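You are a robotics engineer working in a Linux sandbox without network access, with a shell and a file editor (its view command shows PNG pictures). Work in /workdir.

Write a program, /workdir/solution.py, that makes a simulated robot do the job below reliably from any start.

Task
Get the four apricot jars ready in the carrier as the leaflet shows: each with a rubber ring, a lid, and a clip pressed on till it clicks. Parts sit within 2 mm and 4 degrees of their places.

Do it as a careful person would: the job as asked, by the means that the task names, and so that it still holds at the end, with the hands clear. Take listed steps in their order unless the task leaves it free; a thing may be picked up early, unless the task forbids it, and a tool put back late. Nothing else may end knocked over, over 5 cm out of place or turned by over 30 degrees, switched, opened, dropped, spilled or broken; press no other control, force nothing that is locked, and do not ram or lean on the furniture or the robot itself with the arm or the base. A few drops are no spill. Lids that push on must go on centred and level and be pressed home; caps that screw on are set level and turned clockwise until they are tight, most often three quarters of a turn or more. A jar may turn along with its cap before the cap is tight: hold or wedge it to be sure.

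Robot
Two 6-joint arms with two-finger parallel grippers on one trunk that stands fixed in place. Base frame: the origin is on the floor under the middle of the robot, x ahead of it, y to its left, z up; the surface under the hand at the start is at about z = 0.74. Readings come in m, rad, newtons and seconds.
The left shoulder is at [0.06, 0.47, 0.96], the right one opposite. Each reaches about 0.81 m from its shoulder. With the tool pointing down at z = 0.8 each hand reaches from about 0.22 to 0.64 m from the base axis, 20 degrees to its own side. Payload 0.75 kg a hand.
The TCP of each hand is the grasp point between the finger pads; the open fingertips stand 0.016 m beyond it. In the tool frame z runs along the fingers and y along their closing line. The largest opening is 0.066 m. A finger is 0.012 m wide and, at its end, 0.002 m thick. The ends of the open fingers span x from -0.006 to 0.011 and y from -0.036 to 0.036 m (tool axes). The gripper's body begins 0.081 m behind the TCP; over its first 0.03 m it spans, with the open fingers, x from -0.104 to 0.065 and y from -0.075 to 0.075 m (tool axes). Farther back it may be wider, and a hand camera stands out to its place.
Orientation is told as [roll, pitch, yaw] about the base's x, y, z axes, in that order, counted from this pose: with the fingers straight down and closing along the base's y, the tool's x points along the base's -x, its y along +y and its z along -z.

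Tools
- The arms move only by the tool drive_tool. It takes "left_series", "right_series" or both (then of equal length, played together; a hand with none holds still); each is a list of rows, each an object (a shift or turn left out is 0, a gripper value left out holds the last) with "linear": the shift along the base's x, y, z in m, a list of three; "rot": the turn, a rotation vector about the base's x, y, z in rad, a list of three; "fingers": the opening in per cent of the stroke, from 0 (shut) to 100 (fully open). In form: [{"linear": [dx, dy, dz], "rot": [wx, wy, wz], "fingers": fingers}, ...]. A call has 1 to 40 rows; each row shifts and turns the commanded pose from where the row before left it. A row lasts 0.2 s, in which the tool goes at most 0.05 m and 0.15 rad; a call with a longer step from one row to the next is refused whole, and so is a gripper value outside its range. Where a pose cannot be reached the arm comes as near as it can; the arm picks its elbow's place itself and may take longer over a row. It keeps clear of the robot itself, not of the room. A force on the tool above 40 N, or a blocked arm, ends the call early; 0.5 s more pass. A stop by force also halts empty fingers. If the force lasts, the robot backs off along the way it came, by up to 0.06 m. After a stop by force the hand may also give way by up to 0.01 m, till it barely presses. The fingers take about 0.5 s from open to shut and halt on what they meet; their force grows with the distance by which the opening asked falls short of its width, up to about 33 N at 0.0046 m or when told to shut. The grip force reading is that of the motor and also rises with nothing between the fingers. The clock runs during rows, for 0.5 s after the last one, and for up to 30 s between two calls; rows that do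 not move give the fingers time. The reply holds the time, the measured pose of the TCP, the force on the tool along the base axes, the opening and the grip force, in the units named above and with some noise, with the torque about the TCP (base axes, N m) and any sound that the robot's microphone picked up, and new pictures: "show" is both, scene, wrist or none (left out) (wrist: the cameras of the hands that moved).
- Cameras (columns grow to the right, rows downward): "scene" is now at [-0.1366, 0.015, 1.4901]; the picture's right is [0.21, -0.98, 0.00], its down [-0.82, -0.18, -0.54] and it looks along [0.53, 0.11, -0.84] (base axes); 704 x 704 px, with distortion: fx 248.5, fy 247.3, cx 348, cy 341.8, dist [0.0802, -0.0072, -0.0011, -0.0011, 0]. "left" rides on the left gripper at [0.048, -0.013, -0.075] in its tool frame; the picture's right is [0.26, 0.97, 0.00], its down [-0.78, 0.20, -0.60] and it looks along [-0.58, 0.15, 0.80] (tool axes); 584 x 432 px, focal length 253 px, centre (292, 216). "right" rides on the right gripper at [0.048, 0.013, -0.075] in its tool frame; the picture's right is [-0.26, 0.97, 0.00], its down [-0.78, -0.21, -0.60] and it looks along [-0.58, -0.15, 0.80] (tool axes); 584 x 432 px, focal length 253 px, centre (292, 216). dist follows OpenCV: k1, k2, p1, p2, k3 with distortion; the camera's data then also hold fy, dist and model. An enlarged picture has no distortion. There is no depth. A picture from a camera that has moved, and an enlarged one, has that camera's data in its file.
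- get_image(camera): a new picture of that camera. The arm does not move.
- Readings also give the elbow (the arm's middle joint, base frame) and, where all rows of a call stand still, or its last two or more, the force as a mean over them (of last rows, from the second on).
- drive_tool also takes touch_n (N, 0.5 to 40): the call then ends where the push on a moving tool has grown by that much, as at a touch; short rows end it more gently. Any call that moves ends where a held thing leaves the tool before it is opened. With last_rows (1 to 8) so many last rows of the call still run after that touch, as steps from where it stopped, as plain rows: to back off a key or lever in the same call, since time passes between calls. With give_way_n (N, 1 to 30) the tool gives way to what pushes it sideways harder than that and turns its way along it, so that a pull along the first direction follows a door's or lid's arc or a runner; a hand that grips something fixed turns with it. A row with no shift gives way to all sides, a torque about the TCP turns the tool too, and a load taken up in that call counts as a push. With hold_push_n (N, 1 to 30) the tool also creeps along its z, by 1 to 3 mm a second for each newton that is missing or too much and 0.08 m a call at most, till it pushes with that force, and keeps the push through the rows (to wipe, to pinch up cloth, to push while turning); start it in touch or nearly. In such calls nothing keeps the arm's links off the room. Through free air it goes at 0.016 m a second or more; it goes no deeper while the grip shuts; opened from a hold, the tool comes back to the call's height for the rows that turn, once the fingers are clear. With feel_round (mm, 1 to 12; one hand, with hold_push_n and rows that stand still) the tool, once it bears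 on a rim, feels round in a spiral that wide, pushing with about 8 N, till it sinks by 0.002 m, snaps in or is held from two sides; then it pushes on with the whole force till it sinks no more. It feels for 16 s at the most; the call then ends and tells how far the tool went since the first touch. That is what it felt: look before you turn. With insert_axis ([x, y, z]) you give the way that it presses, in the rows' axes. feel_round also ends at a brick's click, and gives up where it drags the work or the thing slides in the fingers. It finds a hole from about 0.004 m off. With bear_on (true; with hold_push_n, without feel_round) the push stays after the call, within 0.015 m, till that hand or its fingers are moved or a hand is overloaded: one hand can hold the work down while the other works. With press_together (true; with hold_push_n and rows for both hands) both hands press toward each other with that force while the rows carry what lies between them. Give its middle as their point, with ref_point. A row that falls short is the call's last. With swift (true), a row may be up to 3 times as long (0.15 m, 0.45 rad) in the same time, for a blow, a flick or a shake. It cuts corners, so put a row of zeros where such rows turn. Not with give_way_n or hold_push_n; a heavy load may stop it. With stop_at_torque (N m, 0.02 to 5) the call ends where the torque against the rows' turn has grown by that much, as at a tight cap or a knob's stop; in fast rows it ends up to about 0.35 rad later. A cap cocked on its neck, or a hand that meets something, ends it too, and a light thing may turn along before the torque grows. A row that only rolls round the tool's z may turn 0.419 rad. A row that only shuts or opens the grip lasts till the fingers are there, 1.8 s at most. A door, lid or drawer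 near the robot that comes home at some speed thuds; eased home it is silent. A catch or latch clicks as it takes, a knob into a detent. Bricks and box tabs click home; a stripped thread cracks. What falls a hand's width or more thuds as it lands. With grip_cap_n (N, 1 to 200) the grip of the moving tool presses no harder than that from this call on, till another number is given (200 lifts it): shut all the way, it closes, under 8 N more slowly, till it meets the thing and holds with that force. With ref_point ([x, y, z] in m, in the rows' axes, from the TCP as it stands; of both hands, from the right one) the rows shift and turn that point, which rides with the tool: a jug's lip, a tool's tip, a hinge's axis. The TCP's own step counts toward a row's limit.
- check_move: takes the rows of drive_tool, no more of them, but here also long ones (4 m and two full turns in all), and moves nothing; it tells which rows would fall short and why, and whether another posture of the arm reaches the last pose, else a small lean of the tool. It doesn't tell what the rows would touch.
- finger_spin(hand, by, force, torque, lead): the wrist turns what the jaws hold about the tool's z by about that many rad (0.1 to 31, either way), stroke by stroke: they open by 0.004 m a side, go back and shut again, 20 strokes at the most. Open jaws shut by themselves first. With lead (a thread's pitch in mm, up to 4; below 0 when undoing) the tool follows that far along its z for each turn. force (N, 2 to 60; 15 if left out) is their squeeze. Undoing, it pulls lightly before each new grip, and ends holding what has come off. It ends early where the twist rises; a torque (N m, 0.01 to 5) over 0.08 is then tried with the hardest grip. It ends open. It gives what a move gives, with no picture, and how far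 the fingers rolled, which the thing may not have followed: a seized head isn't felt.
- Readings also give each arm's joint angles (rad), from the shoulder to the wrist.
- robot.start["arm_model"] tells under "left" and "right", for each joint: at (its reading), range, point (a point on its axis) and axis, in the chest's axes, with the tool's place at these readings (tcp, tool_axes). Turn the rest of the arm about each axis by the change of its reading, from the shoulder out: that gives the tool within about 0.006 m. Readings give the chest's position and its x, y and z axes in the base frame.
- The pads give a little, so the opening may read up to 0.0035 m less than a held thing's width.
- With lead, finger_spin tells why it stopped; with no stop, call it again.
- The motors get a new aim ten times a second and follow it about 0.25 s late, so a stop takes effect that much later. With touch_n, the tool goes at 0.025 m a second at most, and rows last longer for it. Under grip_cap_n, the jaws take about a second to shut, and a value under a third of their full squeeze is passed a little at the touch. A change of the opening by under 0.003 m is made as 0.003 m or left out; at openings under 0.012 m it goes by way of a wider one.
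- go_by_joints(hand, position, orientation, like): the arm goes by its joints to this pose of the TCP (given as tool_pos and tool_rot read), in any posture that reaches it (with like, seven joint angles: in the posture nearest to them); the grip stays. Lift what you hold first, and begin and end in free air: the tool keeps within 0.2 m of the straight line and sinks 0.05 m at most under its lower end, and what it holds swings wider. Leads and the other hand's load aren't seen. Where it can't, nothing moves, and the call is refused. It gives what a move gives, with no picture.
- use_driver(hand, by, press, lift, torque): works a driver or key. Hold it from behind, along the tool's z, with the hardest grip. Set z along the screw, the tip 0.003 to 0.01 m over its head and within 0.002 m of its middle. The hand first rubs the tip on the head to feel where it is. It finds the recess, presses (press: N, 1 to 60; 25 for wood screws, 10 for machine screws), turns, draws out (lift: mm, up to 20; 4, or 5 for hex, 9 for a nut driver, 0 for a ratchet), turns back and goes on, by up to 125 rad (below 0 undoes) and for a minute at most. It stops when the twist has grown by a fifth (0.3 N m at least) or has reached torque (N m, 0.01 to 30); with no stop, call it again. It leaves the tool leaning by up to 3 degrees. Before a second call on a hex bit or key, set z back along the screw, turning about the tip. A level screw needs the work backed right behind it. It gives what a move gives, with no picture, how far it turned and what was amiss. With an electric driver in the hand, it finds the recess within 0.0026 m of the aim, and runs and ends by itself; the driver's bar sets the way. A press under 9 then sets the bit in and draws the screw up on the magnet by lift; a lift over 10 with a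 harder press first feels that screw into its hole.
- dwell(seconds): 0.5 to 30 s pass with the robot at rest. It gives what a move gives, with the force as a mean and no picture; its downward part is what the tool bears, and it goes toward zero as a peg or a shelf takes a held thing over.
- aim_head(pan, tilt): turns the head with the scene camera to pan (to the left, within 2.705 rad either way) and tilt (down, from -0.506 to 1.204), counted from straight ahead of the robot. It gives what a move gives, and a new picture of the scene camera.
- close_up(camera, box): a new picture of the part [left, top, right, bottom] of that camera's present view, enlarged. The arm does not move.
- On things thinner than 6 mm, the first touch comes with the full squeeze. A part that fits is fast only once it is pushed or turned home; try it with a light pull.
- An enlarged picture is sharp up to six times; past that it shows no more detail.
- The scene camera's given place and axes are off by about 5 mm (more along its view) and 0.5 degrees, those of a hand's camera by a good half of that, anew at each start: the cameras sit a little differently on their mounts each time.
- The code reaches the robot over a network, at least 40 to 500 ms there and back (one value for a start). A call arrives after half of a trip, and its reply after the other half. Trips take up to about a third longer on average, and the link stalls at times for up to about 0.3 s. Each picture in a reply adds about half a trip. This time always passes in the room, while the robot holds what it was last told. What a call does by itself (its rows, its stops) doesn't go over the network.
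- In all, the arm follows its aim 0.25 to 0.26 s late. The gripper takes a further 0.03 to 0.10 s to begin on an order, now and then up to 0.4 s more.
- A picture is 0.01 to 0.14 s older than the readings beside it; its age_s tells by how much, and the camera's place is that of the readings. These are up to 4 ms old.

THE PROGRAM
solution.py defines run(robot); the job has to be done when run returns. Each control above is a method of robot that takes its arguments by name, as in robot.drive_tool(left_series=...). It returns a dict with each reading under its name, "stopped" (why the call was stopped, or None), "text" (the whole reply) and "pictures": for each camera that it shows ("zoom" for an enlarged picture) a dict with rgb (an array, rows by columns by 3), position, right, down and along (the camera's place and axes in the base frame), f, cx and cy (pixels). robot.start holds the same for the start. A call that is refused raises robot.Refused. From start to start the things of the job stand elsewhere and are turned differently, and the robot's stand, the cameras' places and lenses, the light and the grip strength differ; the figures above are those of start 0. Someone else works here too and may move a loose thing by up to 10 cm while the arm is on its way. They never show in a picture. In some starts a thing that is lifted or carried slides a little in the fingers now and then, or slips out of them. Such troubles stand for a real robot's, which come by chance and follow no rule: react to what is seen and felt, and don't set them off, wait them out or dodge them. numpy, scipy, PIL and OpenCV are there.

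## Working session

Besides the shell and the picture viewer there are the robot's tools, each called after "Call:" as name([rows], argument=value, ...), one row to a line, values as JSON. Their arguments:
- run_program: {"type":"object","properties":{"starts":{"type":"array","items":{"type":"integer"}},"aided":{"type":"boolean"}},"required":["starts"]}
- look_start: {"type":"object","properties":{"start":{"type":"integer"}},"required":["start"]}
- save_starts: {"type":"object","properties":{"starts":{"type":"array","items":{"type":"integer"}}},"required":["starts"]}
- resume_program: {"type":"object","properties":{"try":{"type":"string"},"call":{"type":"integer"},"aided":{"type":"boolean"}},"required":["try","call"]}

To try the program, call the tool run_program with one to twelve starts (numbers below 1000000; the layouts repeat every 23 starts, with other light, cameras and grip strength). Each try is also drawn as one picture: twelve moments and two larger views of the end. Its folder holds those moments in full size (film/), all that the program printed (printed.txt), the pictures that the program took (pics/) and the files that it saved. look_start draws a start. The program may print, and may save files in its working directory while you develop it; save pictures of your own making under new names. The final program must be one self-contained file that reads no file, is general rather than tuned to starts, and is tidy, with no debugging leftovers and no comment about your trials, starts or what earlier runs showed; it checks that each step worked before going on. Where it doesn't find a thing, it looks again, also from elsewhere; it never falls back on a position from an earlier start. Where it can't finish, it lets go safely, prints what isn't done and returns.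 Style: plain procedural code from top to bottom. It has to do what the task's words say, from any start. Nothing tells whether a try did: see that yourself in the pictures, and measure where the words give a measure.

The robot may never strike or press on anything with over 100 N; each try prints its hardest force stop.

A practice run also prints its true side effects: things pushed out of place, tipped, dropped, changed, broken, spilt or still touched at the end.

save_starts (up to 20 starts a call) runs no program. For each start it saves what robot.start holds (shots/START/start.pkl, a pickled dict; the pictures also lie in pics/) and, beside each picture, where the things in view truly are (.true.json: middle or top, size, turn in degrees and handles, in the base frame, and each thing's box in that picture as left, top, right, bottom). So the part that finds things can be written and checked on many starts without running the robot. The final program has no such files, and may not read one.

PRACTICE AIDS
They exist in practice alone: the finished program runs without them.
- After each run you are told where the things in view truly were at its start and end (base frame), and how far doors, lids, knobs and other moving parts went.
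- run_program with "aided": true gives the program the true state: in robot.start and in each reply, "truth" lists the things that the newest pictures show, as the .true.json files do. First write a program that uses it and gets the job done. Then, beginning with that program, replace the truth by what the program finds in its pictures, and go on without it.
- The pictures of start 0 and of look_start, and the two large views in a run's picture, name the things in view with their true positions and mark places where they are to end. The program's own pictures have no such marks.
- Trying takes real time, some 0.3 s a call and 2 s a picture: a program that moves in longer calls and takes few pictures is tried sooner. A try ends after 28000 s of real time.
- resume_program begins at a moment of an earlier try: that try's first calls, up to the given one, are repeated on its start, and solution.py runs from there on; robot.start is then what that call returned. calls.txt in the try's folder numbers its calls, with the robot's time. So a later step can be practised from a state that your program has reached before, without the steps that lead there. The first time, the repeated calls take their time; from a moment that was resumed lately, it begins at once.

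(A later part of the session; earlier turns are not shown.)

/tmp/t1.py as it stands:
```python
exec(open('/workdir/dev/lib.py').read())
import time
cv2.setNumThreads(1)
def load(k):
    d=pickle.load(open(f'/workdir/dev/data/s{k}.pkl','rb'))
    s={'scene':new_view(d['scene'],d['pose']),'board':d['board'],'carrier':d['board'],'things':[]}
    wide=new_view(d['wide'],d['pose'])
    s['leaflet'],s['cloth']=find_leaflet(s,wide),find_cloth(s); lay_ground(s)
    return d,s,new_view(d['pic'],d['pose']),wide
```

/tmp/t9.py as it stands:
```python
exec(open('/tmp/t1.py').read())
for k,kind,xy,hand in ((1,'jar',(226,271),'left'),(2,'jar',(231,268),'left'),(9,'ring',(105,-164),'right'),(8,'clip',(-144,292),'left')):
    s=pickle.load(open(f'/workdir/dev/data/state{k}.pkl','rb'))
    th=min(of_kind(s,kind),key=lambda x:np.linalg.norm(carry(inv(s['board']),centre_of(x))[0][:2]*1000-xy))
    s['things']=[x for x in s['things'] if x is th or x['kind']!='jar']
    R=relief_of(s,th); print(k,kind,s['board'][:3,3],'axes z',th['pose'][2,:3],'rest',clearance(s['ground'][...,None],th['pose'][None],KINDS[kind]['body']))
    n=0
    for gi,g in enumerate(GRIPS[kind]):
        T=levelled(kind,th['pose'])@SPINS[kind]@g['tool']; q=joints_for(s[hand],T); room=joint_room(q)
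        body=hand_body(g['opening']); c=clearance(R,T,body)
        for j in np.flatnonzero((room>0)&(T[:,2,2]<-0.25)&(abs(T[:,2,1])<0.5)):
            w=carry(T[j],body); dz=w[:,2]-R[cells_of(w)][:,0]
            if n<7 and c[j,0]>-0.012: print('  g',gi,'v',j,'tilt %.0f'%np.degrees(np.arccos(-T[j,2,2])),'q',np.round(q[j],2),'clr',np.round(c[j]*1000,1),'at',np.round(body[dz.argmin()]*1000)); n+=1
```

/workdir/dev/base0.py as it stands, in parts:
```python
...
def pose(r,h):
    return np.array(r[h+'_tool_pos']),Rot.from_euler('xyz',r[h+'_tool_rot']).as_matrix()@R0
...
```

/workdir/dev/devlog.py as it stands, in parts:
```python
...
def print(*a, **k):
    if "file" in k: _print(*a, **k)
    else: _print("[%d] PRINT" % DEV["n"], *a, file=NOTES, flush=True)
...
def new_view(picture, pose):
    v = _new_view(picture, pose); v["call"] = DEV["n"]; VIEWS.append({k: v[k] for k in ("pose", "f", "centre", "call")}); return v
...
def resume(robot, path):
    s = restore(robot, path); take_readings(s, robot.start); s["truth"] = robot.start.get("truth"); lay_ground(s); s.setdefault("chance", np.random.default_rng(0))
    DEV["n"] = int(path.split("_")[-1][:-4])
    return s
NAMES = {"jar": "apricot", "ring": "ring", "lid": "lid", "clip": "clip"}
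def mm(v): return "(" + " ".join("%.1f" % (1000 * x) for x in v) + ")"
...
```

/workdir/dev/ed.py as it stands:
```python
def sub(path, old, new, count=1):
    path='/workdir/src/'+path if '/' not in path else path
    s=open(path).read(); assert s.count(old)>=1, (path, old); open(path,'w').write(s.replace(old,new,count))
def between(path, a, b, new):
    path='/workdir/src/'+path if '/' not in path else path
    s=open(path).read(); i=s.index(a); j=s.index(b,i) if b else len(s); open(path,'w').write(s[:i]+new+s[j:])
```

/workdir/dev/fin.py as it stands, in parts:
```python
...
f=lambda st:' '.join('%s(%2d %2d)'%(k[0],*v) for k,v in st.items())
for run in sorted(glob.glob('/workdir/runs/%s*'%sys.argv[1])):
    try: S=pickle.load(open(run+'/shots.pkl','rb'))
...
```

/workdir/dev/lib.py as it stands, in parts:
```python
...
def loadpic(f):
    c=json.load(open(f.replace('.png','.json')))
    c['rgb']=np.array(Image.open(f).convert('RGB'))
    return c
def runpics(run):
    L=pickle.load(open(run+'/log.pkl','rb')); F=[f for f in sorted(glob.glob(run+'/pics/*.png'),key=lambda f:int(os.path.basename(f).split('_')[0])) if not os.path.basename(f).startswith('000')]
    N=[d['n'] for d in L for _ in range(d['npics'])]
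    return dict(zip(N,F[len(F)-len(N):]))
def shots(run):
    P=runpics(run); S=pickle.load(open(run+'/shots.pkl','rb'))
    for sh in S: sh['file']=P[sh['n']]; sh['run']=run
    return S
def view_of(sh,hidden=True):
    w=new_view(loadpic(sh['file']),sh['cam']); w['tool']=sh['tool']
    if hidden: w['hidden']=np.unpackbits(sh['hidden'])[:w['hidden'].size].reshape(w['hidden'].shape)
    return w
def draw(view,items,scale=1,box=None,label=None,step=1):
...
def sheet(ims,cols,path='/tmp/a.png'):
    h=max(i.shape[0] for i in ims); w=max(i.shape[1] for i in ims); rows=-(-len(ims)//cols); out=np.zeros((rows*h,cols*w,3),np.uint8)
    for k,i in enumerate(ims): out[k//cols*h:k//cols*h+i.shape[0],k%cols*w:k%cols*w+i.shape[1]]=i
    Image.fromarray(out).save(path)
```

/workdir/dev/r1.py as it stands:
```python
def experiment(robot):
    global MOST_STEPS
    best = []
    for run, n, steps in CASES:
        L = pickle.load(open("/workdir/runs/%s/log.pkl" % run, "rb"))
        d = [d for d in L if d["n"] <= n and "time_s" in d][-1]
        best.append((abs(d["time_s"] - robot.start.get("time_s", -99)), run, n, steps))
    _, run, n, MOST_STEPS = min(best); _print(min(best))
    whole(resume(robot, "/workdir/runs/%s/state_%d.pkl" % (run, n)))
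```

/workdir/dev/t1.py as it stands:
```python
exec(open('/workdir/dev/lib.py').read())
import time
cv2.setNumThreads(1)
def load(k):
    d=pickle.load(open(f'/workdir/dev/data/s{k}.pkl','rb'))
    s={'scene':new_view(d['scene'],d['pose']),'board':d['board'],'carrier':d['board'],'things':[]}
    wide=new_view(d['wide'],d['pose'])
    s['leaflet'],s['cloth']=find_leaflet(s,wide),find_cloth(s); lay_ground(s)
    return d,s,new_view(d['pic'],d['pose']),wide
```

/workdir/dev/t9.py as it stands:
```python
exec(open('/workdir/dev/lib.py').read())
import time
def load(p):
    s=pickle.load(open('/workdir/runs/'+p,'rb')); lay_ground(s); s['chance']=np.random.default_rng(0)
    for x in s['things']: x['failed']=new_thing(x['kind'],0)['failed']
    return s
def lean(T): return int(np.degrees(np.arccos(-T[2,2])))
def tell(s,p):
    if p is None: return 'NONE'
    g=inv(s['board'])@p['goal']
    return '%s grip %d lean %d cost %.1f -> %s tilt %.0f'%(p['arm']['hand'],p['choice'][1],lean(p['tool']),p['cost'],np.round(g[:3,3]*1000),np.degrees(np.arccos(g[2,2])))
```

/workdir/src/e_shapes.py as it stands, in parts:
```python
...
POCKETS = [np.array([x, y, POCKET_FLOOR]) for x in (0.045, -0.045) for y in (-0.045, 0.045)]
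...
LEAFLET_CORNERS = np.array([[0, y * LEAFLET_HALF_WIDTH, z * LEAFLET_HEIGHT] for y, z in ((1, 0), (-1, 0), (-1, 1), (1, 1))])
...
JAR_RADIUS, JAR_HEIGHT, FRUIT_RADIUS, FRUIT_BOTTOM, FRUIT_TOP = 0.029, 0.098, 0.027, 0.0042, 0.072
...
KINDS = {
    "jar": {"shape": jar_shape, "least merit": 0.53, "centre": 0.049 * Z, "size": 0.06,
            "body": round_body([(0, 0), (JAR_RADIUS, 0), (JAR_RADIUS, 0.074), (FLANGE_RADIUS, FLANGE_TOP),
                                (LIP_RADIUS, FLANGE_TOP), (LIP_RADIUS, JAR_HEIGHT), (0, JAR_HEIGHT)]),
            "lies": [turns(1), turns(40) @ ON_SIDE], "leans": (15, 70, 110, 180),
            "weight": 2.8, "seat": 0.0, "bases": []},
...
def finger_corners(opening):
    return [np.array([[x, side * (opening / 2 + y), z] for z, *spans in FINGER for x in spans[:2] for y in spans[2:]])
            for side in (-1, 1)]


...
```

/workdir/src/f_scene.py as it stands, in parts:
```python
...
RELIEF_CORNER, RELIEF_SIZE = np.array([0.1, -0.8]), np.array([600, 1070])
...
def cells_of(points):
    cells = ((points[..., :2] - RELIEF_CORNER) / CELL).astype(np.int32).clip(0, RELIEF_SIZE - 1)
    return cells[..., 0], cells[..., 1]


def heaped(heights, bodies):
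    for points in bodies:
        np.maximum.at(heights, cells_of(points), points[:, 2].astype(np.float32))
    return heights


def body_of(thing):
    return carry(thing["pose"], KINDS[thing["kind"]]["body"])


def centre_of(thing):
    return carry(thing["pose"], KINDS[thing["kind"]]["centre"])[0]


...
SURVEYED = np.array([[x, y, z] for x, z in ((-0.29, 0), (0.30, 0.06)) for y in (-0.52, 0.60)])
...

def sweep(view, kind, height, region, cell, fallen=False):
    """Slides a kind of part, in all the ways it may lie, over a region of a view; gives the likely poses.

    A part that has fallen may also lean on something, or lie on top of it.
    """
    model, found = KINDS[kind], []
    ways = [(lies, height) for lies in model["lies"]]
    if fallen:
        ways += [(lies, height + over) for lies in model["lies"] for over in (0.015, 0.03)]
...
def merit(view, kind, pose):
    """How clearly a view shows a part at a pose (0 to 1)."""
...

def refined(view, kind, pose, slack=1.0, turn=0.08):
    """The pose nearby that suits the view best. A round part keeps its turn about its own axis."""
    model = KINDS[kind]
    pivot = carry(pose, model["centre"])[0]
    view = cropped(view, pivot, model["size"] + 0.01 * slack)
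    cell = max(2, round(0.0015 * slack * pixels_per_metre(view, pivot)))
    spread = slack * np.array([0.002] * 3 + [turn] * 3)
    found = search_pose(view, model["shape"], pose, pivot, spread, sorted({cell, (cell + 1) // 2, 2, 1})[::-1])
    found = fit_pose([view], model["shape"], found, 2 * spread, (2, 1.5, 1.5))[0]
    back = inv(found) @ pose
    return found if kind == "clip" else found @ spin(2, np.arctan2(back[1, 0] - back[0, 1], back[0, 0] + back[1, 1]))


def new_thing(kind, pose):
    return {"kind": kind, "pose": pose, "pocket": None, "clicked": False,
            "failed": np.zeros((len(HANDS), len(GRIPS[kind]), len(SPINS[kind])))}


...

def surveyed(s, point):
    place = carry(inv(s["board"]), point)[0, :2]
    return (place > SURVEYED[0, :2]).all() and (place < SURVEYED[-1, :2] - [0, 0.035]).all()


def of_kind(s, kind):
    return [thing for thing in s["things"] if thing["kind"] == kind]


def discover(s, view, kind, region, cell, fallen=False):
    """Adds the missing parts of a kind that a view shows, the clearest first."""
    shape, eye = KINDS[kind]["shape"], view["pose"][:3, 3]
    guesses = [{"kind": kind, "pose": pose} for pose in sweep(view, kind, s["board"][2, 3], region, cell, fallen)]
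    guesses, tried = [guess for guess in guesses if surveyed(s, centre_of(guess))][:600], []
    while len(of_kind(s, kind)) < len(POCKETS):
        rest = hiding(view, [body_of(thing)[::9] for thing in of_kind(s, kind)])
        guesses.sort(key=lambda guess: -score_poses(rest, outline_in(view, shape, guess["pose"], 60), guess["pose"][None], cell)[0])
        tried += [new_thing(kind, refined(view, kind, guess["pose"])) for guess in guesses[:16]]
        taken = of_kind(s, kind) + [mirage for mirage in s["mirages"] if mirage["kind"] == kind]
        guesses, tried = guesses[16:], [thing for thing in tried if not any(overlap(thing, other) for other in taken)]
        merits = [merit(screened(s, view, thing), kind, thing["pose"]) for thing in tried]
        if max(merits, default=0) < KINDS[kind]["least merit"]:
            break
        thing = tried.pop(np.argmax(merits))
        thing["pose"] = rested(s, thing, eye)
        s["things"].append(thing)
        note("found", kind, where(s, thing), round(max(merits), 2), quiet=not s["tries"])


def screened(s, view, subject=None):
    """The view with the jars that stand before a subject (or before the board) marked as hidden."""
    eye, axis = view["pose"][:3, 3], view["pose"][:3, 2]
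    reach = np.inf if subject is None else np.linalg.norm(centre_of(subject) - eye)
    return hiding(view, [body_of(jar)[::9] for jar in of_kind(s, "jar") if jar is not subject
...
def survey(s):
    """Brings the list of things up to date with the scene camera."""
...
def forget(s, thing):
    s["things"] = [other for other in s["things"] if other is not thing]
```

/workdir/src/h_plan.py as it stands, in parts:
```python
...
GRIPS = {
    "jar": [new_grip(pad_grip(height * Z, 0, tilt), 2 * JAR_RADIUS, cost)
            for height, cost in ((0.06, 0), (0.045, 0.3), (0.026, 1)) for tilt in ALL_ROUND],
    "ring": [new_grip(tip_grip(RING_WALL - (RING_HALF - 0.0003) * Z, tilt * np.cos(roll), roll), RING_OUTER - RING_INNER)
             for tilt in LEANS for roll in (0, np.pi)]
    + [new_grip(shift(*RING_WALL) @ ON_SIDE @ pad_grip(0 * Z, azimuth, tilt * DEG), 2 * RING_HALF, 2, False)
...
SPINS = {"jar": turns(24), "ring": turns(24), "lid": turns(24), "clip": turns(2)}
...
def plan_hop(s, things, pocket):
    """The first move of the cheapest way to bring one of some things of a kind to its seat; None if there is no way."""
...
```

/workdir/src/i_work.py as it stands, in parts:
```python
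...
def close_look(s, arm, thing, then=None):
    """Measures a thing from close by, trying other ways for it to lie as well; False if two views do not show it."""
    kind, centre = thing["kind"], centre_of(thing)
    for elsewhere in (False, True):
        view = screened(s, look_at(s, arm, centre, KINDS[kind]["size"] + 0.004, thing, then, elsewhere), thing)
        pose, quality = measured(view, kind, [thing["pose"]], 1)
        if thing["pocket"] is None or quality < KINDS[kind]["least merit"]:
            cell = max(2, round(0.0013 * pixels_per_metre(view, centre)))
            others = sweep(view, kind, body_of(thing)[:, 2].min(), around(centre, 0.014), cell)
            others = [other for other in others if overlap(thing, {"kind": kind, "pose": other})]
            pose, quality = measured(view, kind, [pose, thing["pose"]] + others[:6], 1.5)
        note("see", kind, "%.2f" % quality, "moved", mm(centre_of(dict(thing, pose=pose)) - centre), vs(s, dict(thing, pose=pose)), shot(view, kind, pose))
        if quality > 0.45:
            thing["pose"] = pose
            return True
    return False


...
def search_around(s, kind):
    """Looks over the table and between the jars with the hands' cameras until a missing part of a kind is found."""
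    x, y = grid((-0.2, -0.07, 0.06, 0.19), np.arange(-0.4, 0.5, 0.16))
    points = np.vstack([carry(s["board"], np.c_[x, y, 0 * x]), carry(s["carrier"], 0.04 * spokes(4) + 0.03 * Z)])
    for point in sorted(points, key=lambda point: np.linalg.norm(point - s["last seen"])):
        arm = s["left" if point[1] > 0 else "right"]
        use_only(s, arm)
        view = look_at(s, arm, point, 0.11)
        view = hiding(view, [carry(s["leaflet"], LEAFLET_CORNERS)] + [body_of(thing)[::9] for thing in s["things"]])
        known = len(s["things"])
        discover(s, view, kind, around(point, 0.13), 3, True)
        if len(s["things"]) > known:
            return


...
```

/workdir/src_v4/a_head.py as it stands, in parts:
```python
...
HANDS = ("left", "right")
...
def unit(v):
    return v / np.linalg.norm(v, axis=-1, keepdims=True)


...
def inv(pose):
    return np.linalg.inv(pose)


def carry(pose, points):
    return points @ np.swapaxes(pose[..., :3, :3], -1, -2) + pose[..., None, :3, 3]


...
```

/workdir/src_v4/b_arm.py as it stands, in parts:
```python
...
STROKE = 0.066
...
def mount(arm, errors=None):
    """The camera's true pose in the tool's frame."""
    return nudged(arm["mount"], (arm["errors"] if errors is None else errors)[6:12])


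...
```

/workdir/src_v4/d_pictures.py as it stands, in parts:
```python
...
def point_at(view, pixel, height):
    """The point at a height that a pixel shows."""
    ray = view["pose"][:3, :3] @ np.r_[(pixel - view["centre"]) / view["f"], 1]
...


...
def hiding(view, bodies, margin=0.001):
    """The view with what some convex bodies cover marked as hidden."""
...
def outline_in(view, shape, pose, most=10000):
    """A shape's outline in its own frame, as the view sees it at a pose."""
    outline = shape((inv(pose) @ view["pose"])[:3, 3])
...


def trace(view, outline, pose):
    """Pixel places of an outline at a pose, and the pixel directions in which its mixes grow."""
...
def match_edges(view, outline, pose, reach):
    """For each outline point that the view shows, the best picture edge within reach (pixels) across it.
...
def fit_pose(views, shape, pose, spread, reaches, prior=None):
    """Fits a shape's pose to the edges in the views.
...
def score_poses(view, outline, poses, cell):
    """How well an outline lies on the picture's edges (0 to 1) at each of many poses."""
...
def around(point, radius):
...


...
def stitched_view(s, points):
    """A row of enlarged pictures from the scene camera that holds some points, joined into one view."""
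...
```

View /tmp/a.png

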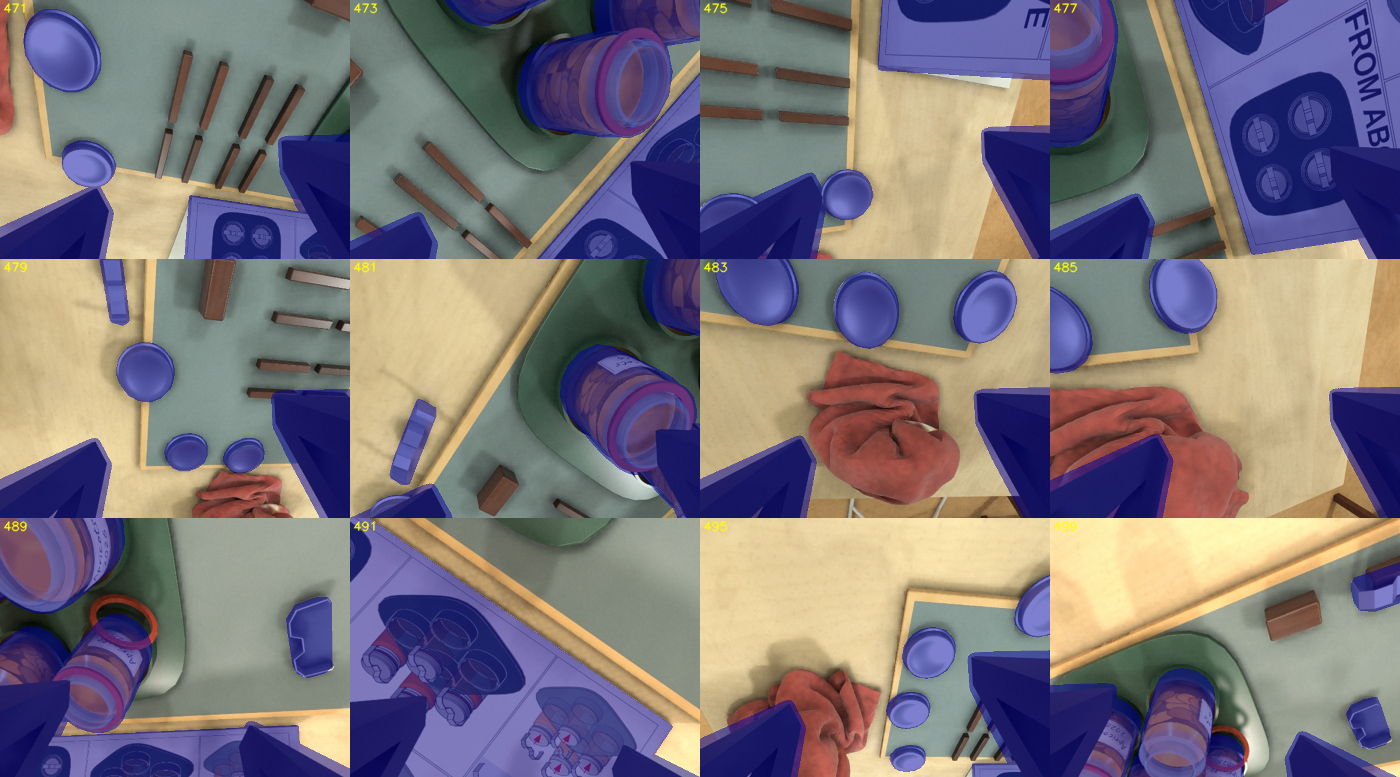

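```bash
cd /workdir && cat > /tmp/e.py <<'E'
exec(open('/workdir/dev/ed.py').read())
between('f_scene.py','def screened(','def followed','''def stands_before(jar, subject, eye):
    """Whether an eye is on a jar's side of the plane that parts it from a subject, which is not the jar's own ring, lid or clip."""
    point, eye = carry(inv(jar["pose"]), np.array([centre_of(subject), eye]))
    outward = point - np.clip(point[2], 0, JAR_HEIGHT) * Z
    return np.hypot(*(centre_of(jar) - centre_of(subject))[:2]) > 0.02 and (eye - point) @ outward < 0


def screened(s, view, subject=None):
    """The view with the jars that stand before a subject (or before the board) marked as hidden."""
    eye, axis = view["pose"][:3, 3], view["pose"][:3, 2]
    return hiding(view, [body_of(jar)[::9] for jar in of_kind(s, "jar")
                         if (centre_of(jar) - eye) @ axis > 0.06 and (subject is None or stands_before(jar, subject, eye))])


''')
E
python3 /tmp/e.py; cat > /tmp/t.py <<'E'
exec(open('/workdir/dev/t9.py').read())
run='/workdir/runs/039_start48'; P=runpics(run); V=pickle.load(open(run+'/views.pkl','rb')); L={d['n']:d for d in pickle.load(open(run+'/log.pkl','rb'))}
def note(*a,quiet=False): print(*a)
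where=lambda s,t:(np.round(centre_of(t),3),int(np.degrees(np.arccos(t['pose'][2,2]))))
for v in V:
    n=v['call']
    if n in (471,473,483,489,499,501,503,505) and L[n]['kw'].get('camera') in HANDS:
        s=load('039_start48/state_464.pkl')
        h=L[n]['kw']['camera']; view=new_view(loadpic(P[n]),v['pose']); tool=v['pose']@inv(mount(s[h]))
        view=hiding(view,[carry(tool,f) for f in finger_corners(STROKE)])
        view=hiding(view,[carry(s["leaflet"], LEAFLET_CORNERS)] + [body_of(thing)[::9] for thing in s["things"]])
        point=point_at(view,view['size']/2,s['board'][2,3]); k=len(s['things']); t=time.time()
        discover(s,view,'ring',around(point,0.13),3,True); print(n,'%.0fs'%(time.time()-t))
        if len(s['things'])>k: print(tell(s,plan_hop(s,s['things'][-1:],3)))
E
python3 /tmp/t.py
```

```text
471 2s
473 2s
483 2s
489 2s
499 2s
503 1s
505 1s
```

```bash
cd /workdir && cat > /tmp/t.py <<'E'
exec(open('/workdir/dev/t9.py').read())
run='/workdir/runs/039_start48'; P=runpics(run); V=pickle.load(open(run+'/views.pkl','rb')); L={d['n']:d for d in pickle.load(open(run+'/log.pkl','rb'))}
v=[v for v in V if v['call']==489][0]; n=489
s=load('039_start48/state_464.pkl')
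h=L[n]['kw']['camera']; view=new_view(loadpic(P[n]),v['pose']); tool=v['pose']@inv(mount(s[h]))
v0=view=hiding(view,[carry(tool,f) for f in finger_corners(STROKE)])
v1=hiding(view,[carry(s["leaflet"], LEAFLET_CORNERS)] + [body_of(thing)[::9] for thing in s["things"]])
v2=hiding(view,[carry(s["leaflet"], LEAFLET_CORNERS)] + [body_of(thing)[::9] for thing in s["things"] if thing['kind']!='jar'])
point=point_at(view,view['size']/2,s['board'][2,3]); ims=[]
for view in (v1,v2):
    G=sweep(view,'ring',s['board'][2,3],around(point,0.13),3,True); print(len(G))
    R=[refined(view,'ring',g) for g in G[:10]]
    for g,r in zip(G,R): print(np.round(r[:3,3],3),int(np.degrees(np.arccos(r[2,2]))),'%.2f'%merit(view,'ring',r),'%.2f'%merit(screened(s,v0,dict(kind='ring',pose=r)),'ring',r))
    ims.append(draw(view,[(ring_shape,r) for r in R[:3]]))
sheet(ims,2)
E
python3 /tmp/t.py
```

```text
73
[0.653 0.138 0.784] 53 0.00 0.00
[0.551 0.14  0.786] 75 0.69 0.92
[0.652 0.124 0.785] 53 0.44 0.43
[0.553 0.139 0.787] 25 0.69 0.88
[0.528 0.131 0.786] 70 0.27 0.27
[0.657 0.275 0.78 ] 53 0.00 0.00
[0.53  0.135 0.789] 67 0.26 0.26
[0.529 0.132 0.785] 70 0.28 0.28
[0.651 0.289 0.782] 53 0.00 0.00
[0.53  0.123 0.786] 68 0.30 0.30
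223
[0.553 0.139 0.787] 25 0.89 0.89
[0.552 0.14  0.79 ] 26 0.84 0.84
[0.553 0.138 0.787] 24 0.91 0.91
[0.551 0.14  0.787] 74 0.94 0.94
[0.551 0.14  0.787] 75 0.90 0.90
[0.559 0.13  0.768] 19 0.54 0.54
[0.551 0.139 0.786] 74 0.90 0.90
[0.557 0.135 0.776] 22 0.66 0.66
[0.653 0.138 0.784] 53 0.00 0.00
[0.552 0.14  0.791] 25 0.81 0.81
```

View /tmp/a.png

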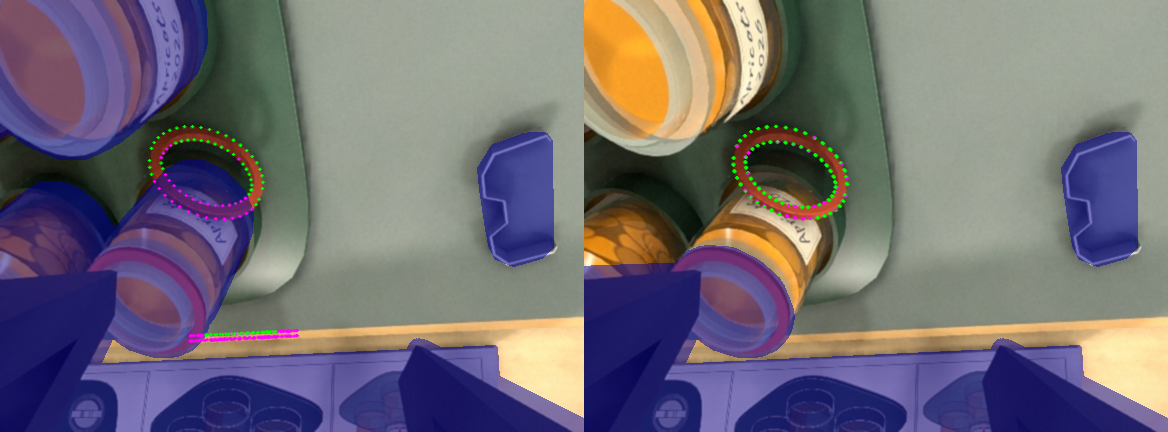

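```bash
cd /workdir && cat > /tmp/e.py <<'E'
exec(open('/workdir/dev/ed.py').read())
between('f_scene.py','def new_thing(','def surveyed','''def new_thing(kind, pose, fallen):
    return {"kind": kind, "pose": pose, "fallen": fallen, "pocket": None, "clicked": False,
            "failed": np.zeros((len(HANDS), len(GRIPS[kind]), len(SPINS[kind])))}


def overlap(thing, other):
    way = centre_of(thing) - centre_of(other)
    return np.hypot(*way[:2]) < (0.02 if thing["kind"] == "clip" else 0.045) and abs(way[2]) < 0.04


def buried(heights, thing):
    """Whether much of a thing would lie inside something else."""
    points = body_of(thing)
    return (points[:, 2] < heights[cells_of(points)] - 0.03).mean() > 0.3


''')
sub('f_scene.py','new_thing(kind, refined(view, kind, guess["pose"]))','new_thing(kind, refined(view, kind, guess["pose"]), fallen)')
sub('f_scene.py','''        merits = [merit(screened(s, view, thing), kind, thing["pose"]) for thing in tried]
''','''        merits = [merit(screened(s, view, thing), kind, thing["pose"]) * (not buried(jars, thing)) for thing in tried]
''')
sub('f_scene.py','''    shape, eye = KINDS[kind]["shape"], view["pose"][:3, 3]
    guesses = [{''','''    shape, eye = KINDS[kind]["shape"], view["pose"][:3, 3]
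    jars = heaped(np.zeros(RELIEF_SIZE, np.float32), [body_of(jar) for jar in of_kind(s, "jar")])
    guesses = [{''')
sub('f_scene.py','''    """Whether much of a thing would lie inside something else."""''','''    """Whether much of a thing would lie inside what stands that high."""''')
sub('i_work.py','''        view = hiding(view, [carry(s["leaflet"], LEAFLET_CORNERS)] + [body_of(thing)[::9] for thing in s["things"]])
''','''        view = hiding(view, [carry(s["leaflet"], LEAFLET_CORNERS)]
                      + [body_of(thing)[::9] for thing in s["things"] if thing["kind"] != "jar" or kind == "jar"])
''')
sub('i_work.py','around(centre, 0.014), cell)','around(centre, 0.014), cell, thing["fallen"])')
sub('/workdir/dev/t9.py',"x['failed']=new_thing(x['kind'],0)['failed']","x['failed']=new_thing(x['kind'],0,0)['failed']; x.setdefault('fallen',False)")
sub('/workdir/dev/devlog.py','''s.setdefault("chance", np.random.default_rng(0))''','''s.setdefault("chance", np.random.default_rng(0))
    for x in s["things"]:
        x.setdefault("fallen", False); f = new_thing(x["kind"], 0, 0)["failed"]
        if f.shape != x["failed"].shape: x["failed"] = f''')
E
python3 /tmp/e.py; cat > /tmp/t.py <<'E'
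exec(open('/workdir/dev/t9.py').read())
run='/workdir/runs/039_start48'; P=runpics(run); V=pickle.load(open(run+'/views.pkl','rb')); L={d['n']:d for d in pickle.load(open(run+'/log.pkl','rb'))}
def note(*a,quiet=False): print(*a)
where=lambda s,t:(np.round(centre_of(t),3),int(np.degrees(np.arccos(t['pose'][2,2]))))
for kind in ('ring','lid','clip'):
  for v in V:
    n=v['call']
    if 468<n<527 and L[n]['kw'].get('camera') in HANDS:
        s=load('039_start48/state_464.pkl')
        h=L[n]['kw']['camera']; view=new_view(loadpic(P[n]),v['pose']); tool=v['pose']@inv(mount(s[h]))
        view=hiding(view,[carry(tool,f) for f in finger_corners(STROKE)])
        view=hiding(view,[carry(s["leaflet"], LEAFLET_CORNERS)] + [body_of(thing)[::9] for thing in s["things"] if thing['kind']!='jar'])
        if kind!='ring': forget(s,of_kind(s,kind)[0])
        point=point_at(view,view['size']/2,s['board'][2,3]); k=len(s['things']); t=time.time()
        discover(s,view,kind,around(point,0.13),3,True); print(n,'%.0fs'%(time.time()-t),end=' ')
        if len(s['things'])>k and kind=='ring': print(tell(s,plan_hop(s,s['things'][-1:],3)))
E
python3 /tmp/t.py
```

```text
471 2s 473 2s 475 2s 477 2s 479 2s 481 2s 483 2s 485 1s found ring (array([0.55 , 0.141, 0.789]), 74) 0.94
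489 2s left grip 16 lean 34 cost 1.8 -> [-45.  45.  98.] tilt 0
491 1s 495 2s found ring (array([0.552, 0.14 , 0.788]), 72) 0.74
499 2s left grip 16 lean 32 cost 1.8 -> [-45.  45.  98.] tilt 0
503 1s 505 1s 507 0s 511 1s 513 1s 515 1s 517 1s 519 1s 521 1s 523 0s 525 1s found lid (array([ 0.557, -0.091,  0.786]), 59) 0.78
471 4s found lid (array([ 0.676, -0.034,  0.768]), 128) 0.78
473 4s found lid (array([ 0.597, -0.177,  0.789]), 96) 0.71
475 3s found lid (array([ 0.68 , -0.   ,  0.769]), 119) 0.87
477 3s found lid (array([ 0.419, -0.229,  0.78 ]), 96) 0.88
479 4s found lid (array([ 0.416, -0.017,  0.779]), 74) 0.77
481 4s found lid (array([ 0.623, -0.295,  0.781]), 72) 0.7
483 4s 485 3s found lid (array([0.662, 0.205, 0.778]), 53) 0.88
489 4s found lid (array([0.682, 0.171, 0.769]), 118) 0.86
491 2s found lid (array([ 0.583, -0.201,  0.786]), 56) 0.77
495 3s found lid (array([0.415, 0.105, 0.778]), 73) 0.83
499 4s found lid (array([ 0.402, -0.232,  0.774]), 54) 0.84
503 2s found lid (array([0.407, 0.003, 0.776]), 125) 0.92
505 2s found lid (array([ 0.403, -0.242,  0.774]), 130) 0.84
507 1s found lid (array([0.406, 0.142, 0.773]), 53) 0.85
511 2s found lid (array([0.661, 0.266, 0.778]), 48) 0.82
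513 2s found lid (array([0.68 , 0.263, 0.772]), 68) 0.84
515 3s found lid (array([0.433, 0.401, 0.781]), 75) 0.79
517 2s found lid (array([0.421, 0.311, 0.779]), 99) 0.83
519 3s found lid (array([0.55 , 0.464, 0.777]), 116) 0.91
521 2s found lid (array([0.635, 0.458, 0.779]), 104) 0.85
523 1s found lid (array([0.511, 0.469, 0.774]), 57) 0.89
525 2s found clip (array([ 0.583, -0.086,  0.777]), 31) 0.66
471 7s 473 8s found clip (array([ 0.789, -0.129,  0.804]), 6) 0.68
475 6s found clip (array([ 0.684, -0.055,  0.76 ]), 26) 0.73
477 7s found clip (array([ 0.564, -0.34 ,  0.77 ]), 53) 0.68
479 7s 481 7s found clip (array([ 0.632, -0.365,  0.791]), 21) 0.59
483 8s found clip (array([ 0.63 , -0.303,  0.768]), 2) 0.58
485 5s 489 7s found clip (array([0.684, 0.074, 0.762]), 26) 0.71
491 4s found clip (array([ 0.609, -0.176,  0.771]), 36) 0.68
495 6s found clip (array([0.419, 0.141, 0.768]), 163) 0.6
499 7s found clip (array([ 0.41 , -0.109,  0.767]), 38) 0.68
503 4s found clip (array([0.412, 0.013, 0.768]), 144) 0.6
505 3s found clip (array([ 0.451, -0.299,  0.771]), 8) 0.66
507 2s found clip (array([0.412, 0.123, 0.767]), 38) 0.75
511 3s found clip (array([0.667, 0.26 , 0.772]), 42) 0.65
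513 3s found clip (array([0.759, 0.288, 0.771]), 9) 0.64
515 5s found clip (array([0.434, 0.247, 0.77 ]), 16) 0.67
517 4s found clip (array([0.421, 0.312, 0.774]), 158) 0.66
519 4s found clip (array([0.6  , 0.459, 0.767]), 26) 0.69
521 3s found clip (array([0.662, 0.397, 0.772]), 20) 0.56
523 2s found clip (array([0.426, 0.408, 0.773]), 10) 0.67
525 4s 
```

```bash
cd /workdir && cat > /tmp/e.py <<'E'
exec(open('/workdir/dev/ed.py').read())
sub('f_scene.py','def refined(','''def crosswise(view, kind, pose):
    """The share of picture edges under those of a part's edges that run across the most. A straight line has none."""
    outline = outline_in(view, KINDS[kind]["shape"], pose)
    index, _, offsets, _ = match_edges(view, outline, pose, 1.5)
    doubled = np.exp(2j * trace(view, outline, pose)[1])
    across = (doubled / unit(doubled.sum(keepdims=True))).real < 0.2
    return across[index[np.abs(offsets) < 0.9]].sum() / max(across.sum(), 16)


def refined(''')
E
python3 /tmp/e.py; cat > /tmp/t.py <<'E'
exec(open('/workdir/dev/t9.py').read())
import re
out={}
for run in sorted(glob.glob('/workdir/runs/039*')):
    see={int(m.group(1)):(m.group(2),float(m.group(3))) for m in re.finditer(r'\[(\d+)\] see (\w+) ([\d.]+)',open(run+'/notes.txt').read())}
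    for sh in shots(run):
        if sh['n'] in see and see[sh['n']][1]>0.45: out.setdefault(sh['kind'],[]).append((round(crosswise(view_of(sh),sh['kind'],sh['pose']),2),see[sh['n']][1],run[-2:],sh['n']))
for k,v in out.items(): print(k,len(v),[(float(a),b,c,d) for a,b,c,d in sorted(v)[:7]],np.median([x[0] for x in v]))
run='/workdir/runs/039_start48'; P=runpics(run); V=pickle.load(open(run+'/views.pkl','rb')); L={d['n']:d for d in pickle.load(open(run+'/log.pkl','rb'))}
for kind in ('lid','clip'):
  for v in V:
    n=v['call']
    if 468<n<527 and L[n]['kw'].get('camera') in HANDS:
        s=load('039_start48/state_464.pkl')
        h=L[n]['kw']['camera']; view=new_view(loadpic(P[n]),v['pose']); tool=v['pose']@inv(mount(s[h]))
        view=hiding(view,[carry(tool,f) for f in finger_corners(STROKE)])
        view=hiding(view,[carry(s["leaflet"], LEAFLET_CORNERS)] + [body_of(thing)[::9] for thing in s["things"] if thing['kind']!='jar'])
        if kind!='ring': forget(s,of_kind(s,kind)[0])
        point=point_at(view,view['size']/2,s['board'][2,3]); k=len(s['things']); t=time.time()
        discover(s,view,kind,around(point,0.13),3,True)
        if len(s['things'])>k: print(n,kind,'%.2f %.2f'%(merit(view,kind,s['things'][-1]['pose']),crosswise(view,kind,s['things'][-1]['pose'])),end=' | ')
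E
python3 /tmp/t.py
```

```text
jar 118 [(0.54, 0.57, '63', 202), (0.57, 0.59, '48', 150), (0.58, 0.74, '56', 326), (0.61, 0.64, '50', 232), (0.61, 0.66, '57', 247), (0.64, 0.62, '57', 190), (0.64, 0.64, '58', 258)] 0.8
ring 114 [(0.38, 0.61, '55', 465), (0.4, 0.58, '56', 382), (0.4, 0.68, '55', 333), (0.41, 0.6, '58', 412), (0.43, 0.58, '59', 427), (0.43, 0.63, '57', 297), (0.43, 0.63, '65', 460)] 0.57
lid 103 [(0.66, 0.82, '55', 738), (0.68, 0.86, '57', 554), (0.69, 0.83, '56', 704), (0.69, 0.85, '47', 495), (0.71, 0.86, '58', 510), (0.73, 0.88, '65', 601), (0.74, 0.76, '65', 565)] 0.83
clip 83 [(0.55, 0.76, '57', 643), (0.6, 0.76, '48', 897), (0.64, 0.74, '47', 748), (0.67, 0.81, '56', 825), (0.68, 0.72, '50', 582), (0.68, 0.78, '54', 788), (0.69, 0.66, '55', 789)] 0.88
471 lid 0.75 0.06 | 473 lid 0.86 0.00 | 475 lid 0.71 0.00 | 477 lid 0.55 0.00 | 479 lid 0.86 0.00 | 481 lid 0.77 0.12 | 483 lid 0.69 0.00 | 489 lid 0.84 0.00 | 491 lid 0.76 0.00 | 495 lid 0.75 0.00 | 499 lid 0.72 0.00 | 503 lid 0.72 0.00 | 505 lid 0.88 0.00 | 507 lid 0.83 0.00 | 511 lid 0.65 0.00 | 513 lid 0.81 0.06 | 515 lid 0.82 0.00 | 517 lid 0.75 0.00 | 519 lid 0.84 0.00 | 521 lid 0.87 0.00 | 523 lid 0.81 0.00 | 525 lid 0.62 0.00 | 471 clip 0.47 0.33 | 475 clip 0.68 0.15 | 477 clip 0.52 0.00 | 479 clip 0.67 0.00 | 483 clip 0.50 0.46 | 485 clip 0.58 0.15 | 491 clip 0.68 0.00 | 495 clip 0.69 0.17 | 499 clip 0.56 0.12 | 503 clip 0.70 0.19 | 505 clip 0.59 0.28 | 507 clip 0.66 0.14 | 511 clip 0.74 0.26 | 513 clip 0.66 0.08 | 515 clip 0.64 0.00 | 517 clip 0.56 0.00 | 519 clip 0.46 0.00 | 521 clip 0.70 0.15 | 523 clip 0.56 0.00 | 525 clip 0.45 0.14 | 
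```

```bash
cd /workdir && cat >> dev/t9.py <<'E'
class Replay:
    class Refused(Exception): pass
    def __init__(self,run,n):
        P=runpics('/workdir/runs/'+run); self.files=[P[k] for k in sorted(P) if k>n]
    def close_up(self,**kw): return {'pictures':{'zoom':loadpic(self.files.pop(0))}}
def states(run): return sorted(int(f.split('_')[-1][:-4]) for f in glob.glob('/workdir/runs/%s/state_*.pkl'%run))
def replay(run,n):
    s=load('%s/state_%d.pkl'%(run,n)); s['robot']=Replay(run,n); return s
E
cat > /tmp/t.py <<'E'
exec(open('/workdir/dev/t9.py').read())
out={}
for run in sorted(glob.glob('/workdir/runs/039*')+glob.glob('/workdir/runs/036*')):
    run=os.path.basename(run); n=states(run)[1]; s=replay(run,n)
    try: view=stitched_view(s,carry(s['board'],SURVEYED))
    except Exception as e: print(run,e); continue
    for x in s['things']:
        v=screened(s,view,x); p=fit_pose([view],KINDS[x['kind']]['shape'],x['pose'],[0.002]*3+[0.05]*3,(4,3,2,1.5))[0]
        out.setdefault(x['kind'],[]).append((round(float(crosswise(v,x['kind'],p)),2),round(float(merit(v,x['kind'],p)),2),run[-2:],int(np.degrees(np.arccos(p[2,2])))))
for k,v in out.items(): print(k,len(v),sorted(v)[:8],np.median([x[0] for x in v]))
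E
python3 /tmp/t.py
```

```text
jar 80 [(0.05, 0.05, '66', 4), (0.6, 0.71, '32', 0), (0.63, 0.7, '42', 83), (0.67, 0.74, '32', 0), (0.68, 0.66, '42', 0), (0.68, 0.67, '58', 0), (0.7, 0.71, '43', 0), (0.71, 0.73, '63', 0)] 0.845
ring 80 [(0.64, 0.83, '43', 0), (0.65, 0.84, '66', 0), (0.67, 0.82, '59', 0), (0.67, 0.9, '44', 0), (0.68, 0.87, '66', 0), (0.68, 0.88, '44', 0), (0.69, 0.88, '63', 0), (0.71, 0.88, '66', 0)] 0.81
lid 80 [(0.72, 0.77, '44', 4), (0.74, 0.67, '56', 21), (0.83, 0.82, '43', 17), (0.83, 0.82, '66', 17), (0.85, 0.84, '48', 0), (0.85, 0.86, '65', 14), (0.85, 0.87, '24', 0), (0.86, 0.85, '23', 16)] 0.95
clip 79 [(0.59, 0.63, '65', 136), (0.61, 0.62, '32', 83), (0.67, 0.67, '57', 91), (0.68, 0.7, '42', 89), (0.7, 0.67, '58', 127), (0.71, 0.66, '35', 109), (0.71, 0.69, '59', 89), (0.72, 0.71, '55', 89)] 0.84
```

```bash
cd /workdir && cat > /tmp/e.py <<'E'
exec(open('/workdir/dev/ed.py').read())
between('f_scene.py','def crosswise(','def refined(','''def coarse_merits(view, kind, pose, cell):
    """How well a part's edges lie on the picture's: all of them, and those that run across the most.

    The second number tells a part from a straight line, such as a rail or the board's border.
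    """
    outline = outline_in(view, KINDS[kind]["shape"], pose, 90)
    doubled = np.exp(2j * trace(view, outline, pose)[1])
    across = outline[(doubled / unit(doubled.sum(keepdims=True))).real < 0.2]
    return [score_poses(view, edges, pose[None], cell)[0] if 8 * len(edges) > len(outline) else 0 for edges in (outline, across)]


''')
between('f_scene.py','def discover(','def stands_before','''def discover(s, view, kind, region, cell, fallen=False):
    """Adds the missing parts of a kind that a view shows, the clearest first."""
    jars = heaped(np.zeros(RELIEF_SIZE, np.float32), [body_of(jar) for jar in of_kind(s, "jar")])
    guesses = [pose for pose in sweep(view, kind, s["board"][2, 3], region, cell, fallen)[:2000]
               if surveyed(s, pose[:3, 3]) and coarse_merits(view, kind, pose, cell)[1] > LEAST_ACROSS][:600]
    tried = []
    while len(of_kind(s, kind)) < len(POCKETS):
        rest = hiding(view, [body_of(thing)[::9] for thing in of_kind(s, kind)])
        guesses.sort(key=lambda pose: -coarse_merits(rest, kind, pose, cell)[0])
        tried += [new_thing(kind, refined(view, kind, pose), fallen) for pose in guesses[:16]]
        taken = of_kind(s, kind) + [mirage for mirage in s["mirages"] if mirage["kind"] == kind]
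        guesses = guesses[16:]
        tried = [thing for thing in tried if not (buried(jars, thing) or any(overlap(thing, other) for other in taken))
                 and coarse_merits(view, kind, thing["pose"], 1)[1] > LEAST_ACROSS]
        merits = [merit(screened(s, view, thing), kind, thing["pose"]) for thing in tried]
        if max(merits, default=0) < KINDS[kind]["least merit"]:
            break
        thing = tried.pop(np.argmax(merits))
        thing["pose"] = rested(s, thing, view["pose"][:3, 3])
        s["things"].append(thing)
        note("found", kind, where(s, thing), round(max(merits), 2), quiet=not s["tries"])


''')
sub('f_scene.py','''def sweep(view''','''LEAST_ACROSS = 0.0


def sweep(view''')
E
python3 /tmp/e.py; cat > /tmp/t.py <<'E'
exec(open('/workdir/dev/t9.py').read())
import re
out={}
for run in sorted(glob.glob('/workdir/runs/039*')+glob.glob('/workdir/runs/036*')):
    run=os.path.basename(run); n=states(run)[1]; s=replay(run,n)
    try: view=stitched_view(s,carry(s['board'],SURVEYED))
    except Exception as e: print(run,e); continue
    for x in s['things']:
        v=screened(s,view,x); p=fit_pose([view],KINDS[x['kind']]['shape'],x['pose'],[0.002]*3+[0.05]*3,(4,3,2,1.5))[0]
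        out.setdefault(x['kind'],[]).append((round(float(coarse_merits(view,x['kind'],p,1)[1]),2),round(float(merit(v,x['kind'],p)),2),run[-2:],int(np.degrees(np.arccos(p[2,2])))))
for k,v in out.items(): print(k,len(v),sorted(v)[:6],np.median([x[0] for x in v]))
out={}
for run in sorted(glob.glob('/workdir/runs/039*')):
    see={int(m.group(1)):(m.group(2),float(m.group(3))) for m in re.finditer(r'\[(\d+)\] see (\w+) ([\d.]+)',open(run+'/notes.txt').read())}
    for sh in shots(run):
        if sh['n'] in see and see[sh['n']][1]>0.45: out.setdefault(sh['kind'],[]).append((round(coarse_merits(view_of(sh),sh['kind'],sh['pose'],1)[1],2),see[sh['n']][1],run[-2:],sh['n']))
for k,v in out.items(): print(k,len(v),[(float(a),b,c,d) for a,b,c,d in sorted(v)[:6]],np.median([x[0] for x in v]))
run='/workdir/runs/039_start48'; P=runpics(run); V=pickle.load(open(run+'/views.pkl','rb')); L={d['n']:d for d in pickle.load(open(run+'/log.pkl','rb'))}
rested=lambda s,t,e:t['pose']
for kind in ('lid','clip'):
  for v in V:
    n=v['call']
    if 468<n<527 and L[n]['kw'].get('camera') in HANDS:
        s=load('039_start48/state_464.pkl')
        h=L[n]['kw']['camera']; view=new_view(loadpic(P[n]),v['pose']); tool=v['pose']@inv(mount(s[h]))
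        view=hiding(view,[carry(tool,f) for f in finger_corners(STROKE)])
        view=hiding(view,[carry(s["leaflet"], LEAFLET_CORNERS)] + [body_of(thing)[::9] for thing in s["things"] if thing['kind']!='jar'])
        if kind!='ring': forget(s,of_kind(s,kind)[0])
        point=point_at(view,view['size']/2,s['board'][2,3]); k=len(s['things']); t=time.time()
        discover(s,view,kind,around(point,0.13),3,True)
        if len(s['things'])>k: print(n,kind,'%.2f %.2f'%(merit(view,kind,s['things'][-1]['pose']),coarse_merits(view,kind,s['things'][-1]['pose'],1)[1]),end=' | ')
E
python3 /tmp/t.py
```

```text
jar 80 [(0.07, 0.05, '66', 4), (0.61, 0.67, '58', 0), (0.65, 0.71, '32', 0), (0.69, 0.68, '32', 0), (0.69, 0.72, '65', 0), (0.69, 0.79, '43', 0)] 0.81
ring 80 [(0.75, 0.83, '43', 0), (0.83, 0.84, '66', 0), (0.85, 0.87, '66', 0), (0.85, 0.9, '63', 0), (0.86, 0.82, '59', 0), (0.86, 0.86, '54', 0)] 0.95
lid 80 [(0.55, 0.67, '56', 21), (0.56, 0.85, '23', 16), (0.58, 0.82, '43', 17), (0.67, 0.77, '44', 4), (0.68, 0.82, '66', 17), (0.69, 0.84, '48', 0)] 0.86
clip 79 [(0.11, 0.63, '65', 136), (0.52, 0.71, '55', 89), (0.53, 0.7, '58', 88), (0.55, 0.68, '32', 88), (0.55, 0.71, '35', 88), (0.58, 0.67, '57', 91)] 0.73
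jar 118 [(0.43, 0.57, '63', 202), (0.46, 0.62, '57', 190), (0.53, 0.59, '48', 150), (0.54, 0.66, '57', 247), (0.56, 0.72, '65', 223), (0.58, 0.62, '65', 143)] 0.77
ring 114 [(0.59, 0.62, '48', 381), (0.59, 0.68, '47', 332), (0.61, 0.6, '59', 391), (0.62, 0.66, '65', 367), (0.62, 0.71, '66', 357), (0.63, 0.61, '55', 465)] 0.915
lid 103 [(0.75, 0.86, '58', 510), (0.78, 0.82, '59', 557), (0.85, 0.78, '47', 531), (0.85, 0.83, '56', 704), (0.85, 0.88, '58', 595), (0.85, 0.92, '55', 592)] 0.92
clip 83 [(0.5, 0.74, '47', 748), (0.57, 0.76, '57', 643), (0.62, 0.76, '48', 897), (0.72, 0.66, '55', 789), (0.75, 0.74, '54', 687), (0.77, 0.72, '50', 582)] 0.86
489 lid 0.69 0.61 | 471 clip 0.66 0.06 | 475 clip 0.68 0.26 | 477 clip 0.73 0.02 | 479 clip 0.58 0.06 | 483 clip 0.59 0.10 | 485 clip 0.58 0.00 | 491 clip 0.71 0.02 | 495 clip 0.68 0.22 | 499 clip 0.62 0.00 | 503 clip 0.68 0.09 | 505 clip 0.55 0.07 | 507 clip 0.66 0.16 | 511 clip 0.57 0.01 | 513 clip 0.61 0.22 | 515 clip 0.61 0.04 | 517 clip 0.61 0.00 | 519 clip 0.68 0.00 | 521 clip 0.59 0.03 | 523 clip 0.56 0.03 | 525 clip 0.67 0.09 | 
```

```bash
cd /workdir && sed -i 's/^LEAST_ACROSS = 0.0/LEAST_ACROSS = 0.33/' src/f_scene.py && cat > dev/t10.py <<'E'
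exec(open('/workdir/dev/t9.py').read())
NM={"jar":"apricot","ring":"rubber","lid":"lid","clip":"clip"}
for run in sorted(sum([glob.glob('/workdir/runs/%s*'%a) for a in sys.argv[1:]],[])):
    run=os.path.basename(run)
    try: n=states(run)[0]; s=replay(run,n)
    except Exception as e: continue
    if s['things']: continue
    T=pickle.load(open('/workdir/runs/%s/state_%d.pkl'%(run,n),'rb'))['truth']; T=T['things'] if isinstance(T,dict) else T
    o=np.array([t for t in T if 'carrier' in t['name']][0]['centre'])-[0,0,0.015]
    t0=time.time(); survey(s); out=[]
    for k in KINDS:
        tr=[(np.array(t['centre'])-o,t['tilt']) for t in T if NM[k] in t['name']]; f=of_kind(s,k)
        if len(f)<4: out.append('%s only %d'%(k,len(f)))
        for x in f:
            c=carry(inv(s['board']),centre_of(x))[0]; d,tl=min((np.linalg.norm(c-p),tl) for p,tl in tr); ti=np.degrees(np.arccos(x['pose'][2,2]))
            if d>0.008 or (k!='ring' and abs(ti-tl)>20): out.append('%s @%s off %.0f tilt %.0f/%.0f'%(k,np.round(c*1000),d*1000,ti,tl))
    print(run,'%.0fs'%(time.time()-t0),out,flush=True)
E
python3 dev/t10.py 039 > /tmp/o1 & python3 dev/t10.py 036 035 034 > /tmp/o2; wait; cat /tmp/o1 /tmp/o2
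```

```text
039_start47 11s ['clip @[-112. -149.    6.] off 310 tilt 90/0']
039_start48 12s ['clip @[-139. -166.    5.] off 404 tilt 179/0']
039_start50 12s ['clip @[ -58. -166.   15.] off 327 tilt 0/0']
039_start54 12s ['clip @[-121. -165.    6.] off 376 tilt 90/90']
039_start55 13s ['clip @[-133. -212.    2.] off 408 tilt 89/95']
039_start56 12s ['clip @[-138. -160.    2.] off 325 tilt 89/0']
039_start57 12s ['clip @[-108. -152.    7.] off 375 tilt 94/90']
039_start58 13s ['clip @[-209. -161.   -3.] off 435 tilt 92/109']
039_start59 12s ['clip @[-111. -141.    6.] off 303 tilt 89/0']
039_start63 12s ['clip @[-152. -151.   -3.] off 368 tilt 90/90']
039_start65 12s ['clip @[-196.   38.   -3.] off 177 tilt 89/90']
039_start66 11s ['clip @[ -58. -166.   15.] off 309 tilt 0/90']
036_start23 12s ['clip @[-178. -218.   -4.] off 374 tilt 90/123']
036_start24 12s ['clip @[-111. -149.    5.] off 310 tilt 90/0']
036_start25 12s ['clip @[-139. -166.    6.] off 404 tilt 180/0']
036_start32 12s ['clip @[-136. -211.    5.] off 407 tilt 82/95']
036_start35 12s ['clip @[-209. -161.   -2.] off 434 tilt 91/109']
036_start42 12s ['jar @[-13. 214.  34.] off 23 tilt 83/0', 'clip @[-196.   38.   -3.] off 177 tilt 89/90']
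036_start43 12s ['clip @[ -58. -166.   16.] off 308 tilt 0/90']
036_start44 12s ['clip only 3', 'clip @[-130. -174.    4.] off 451 tilt 93/90']
```

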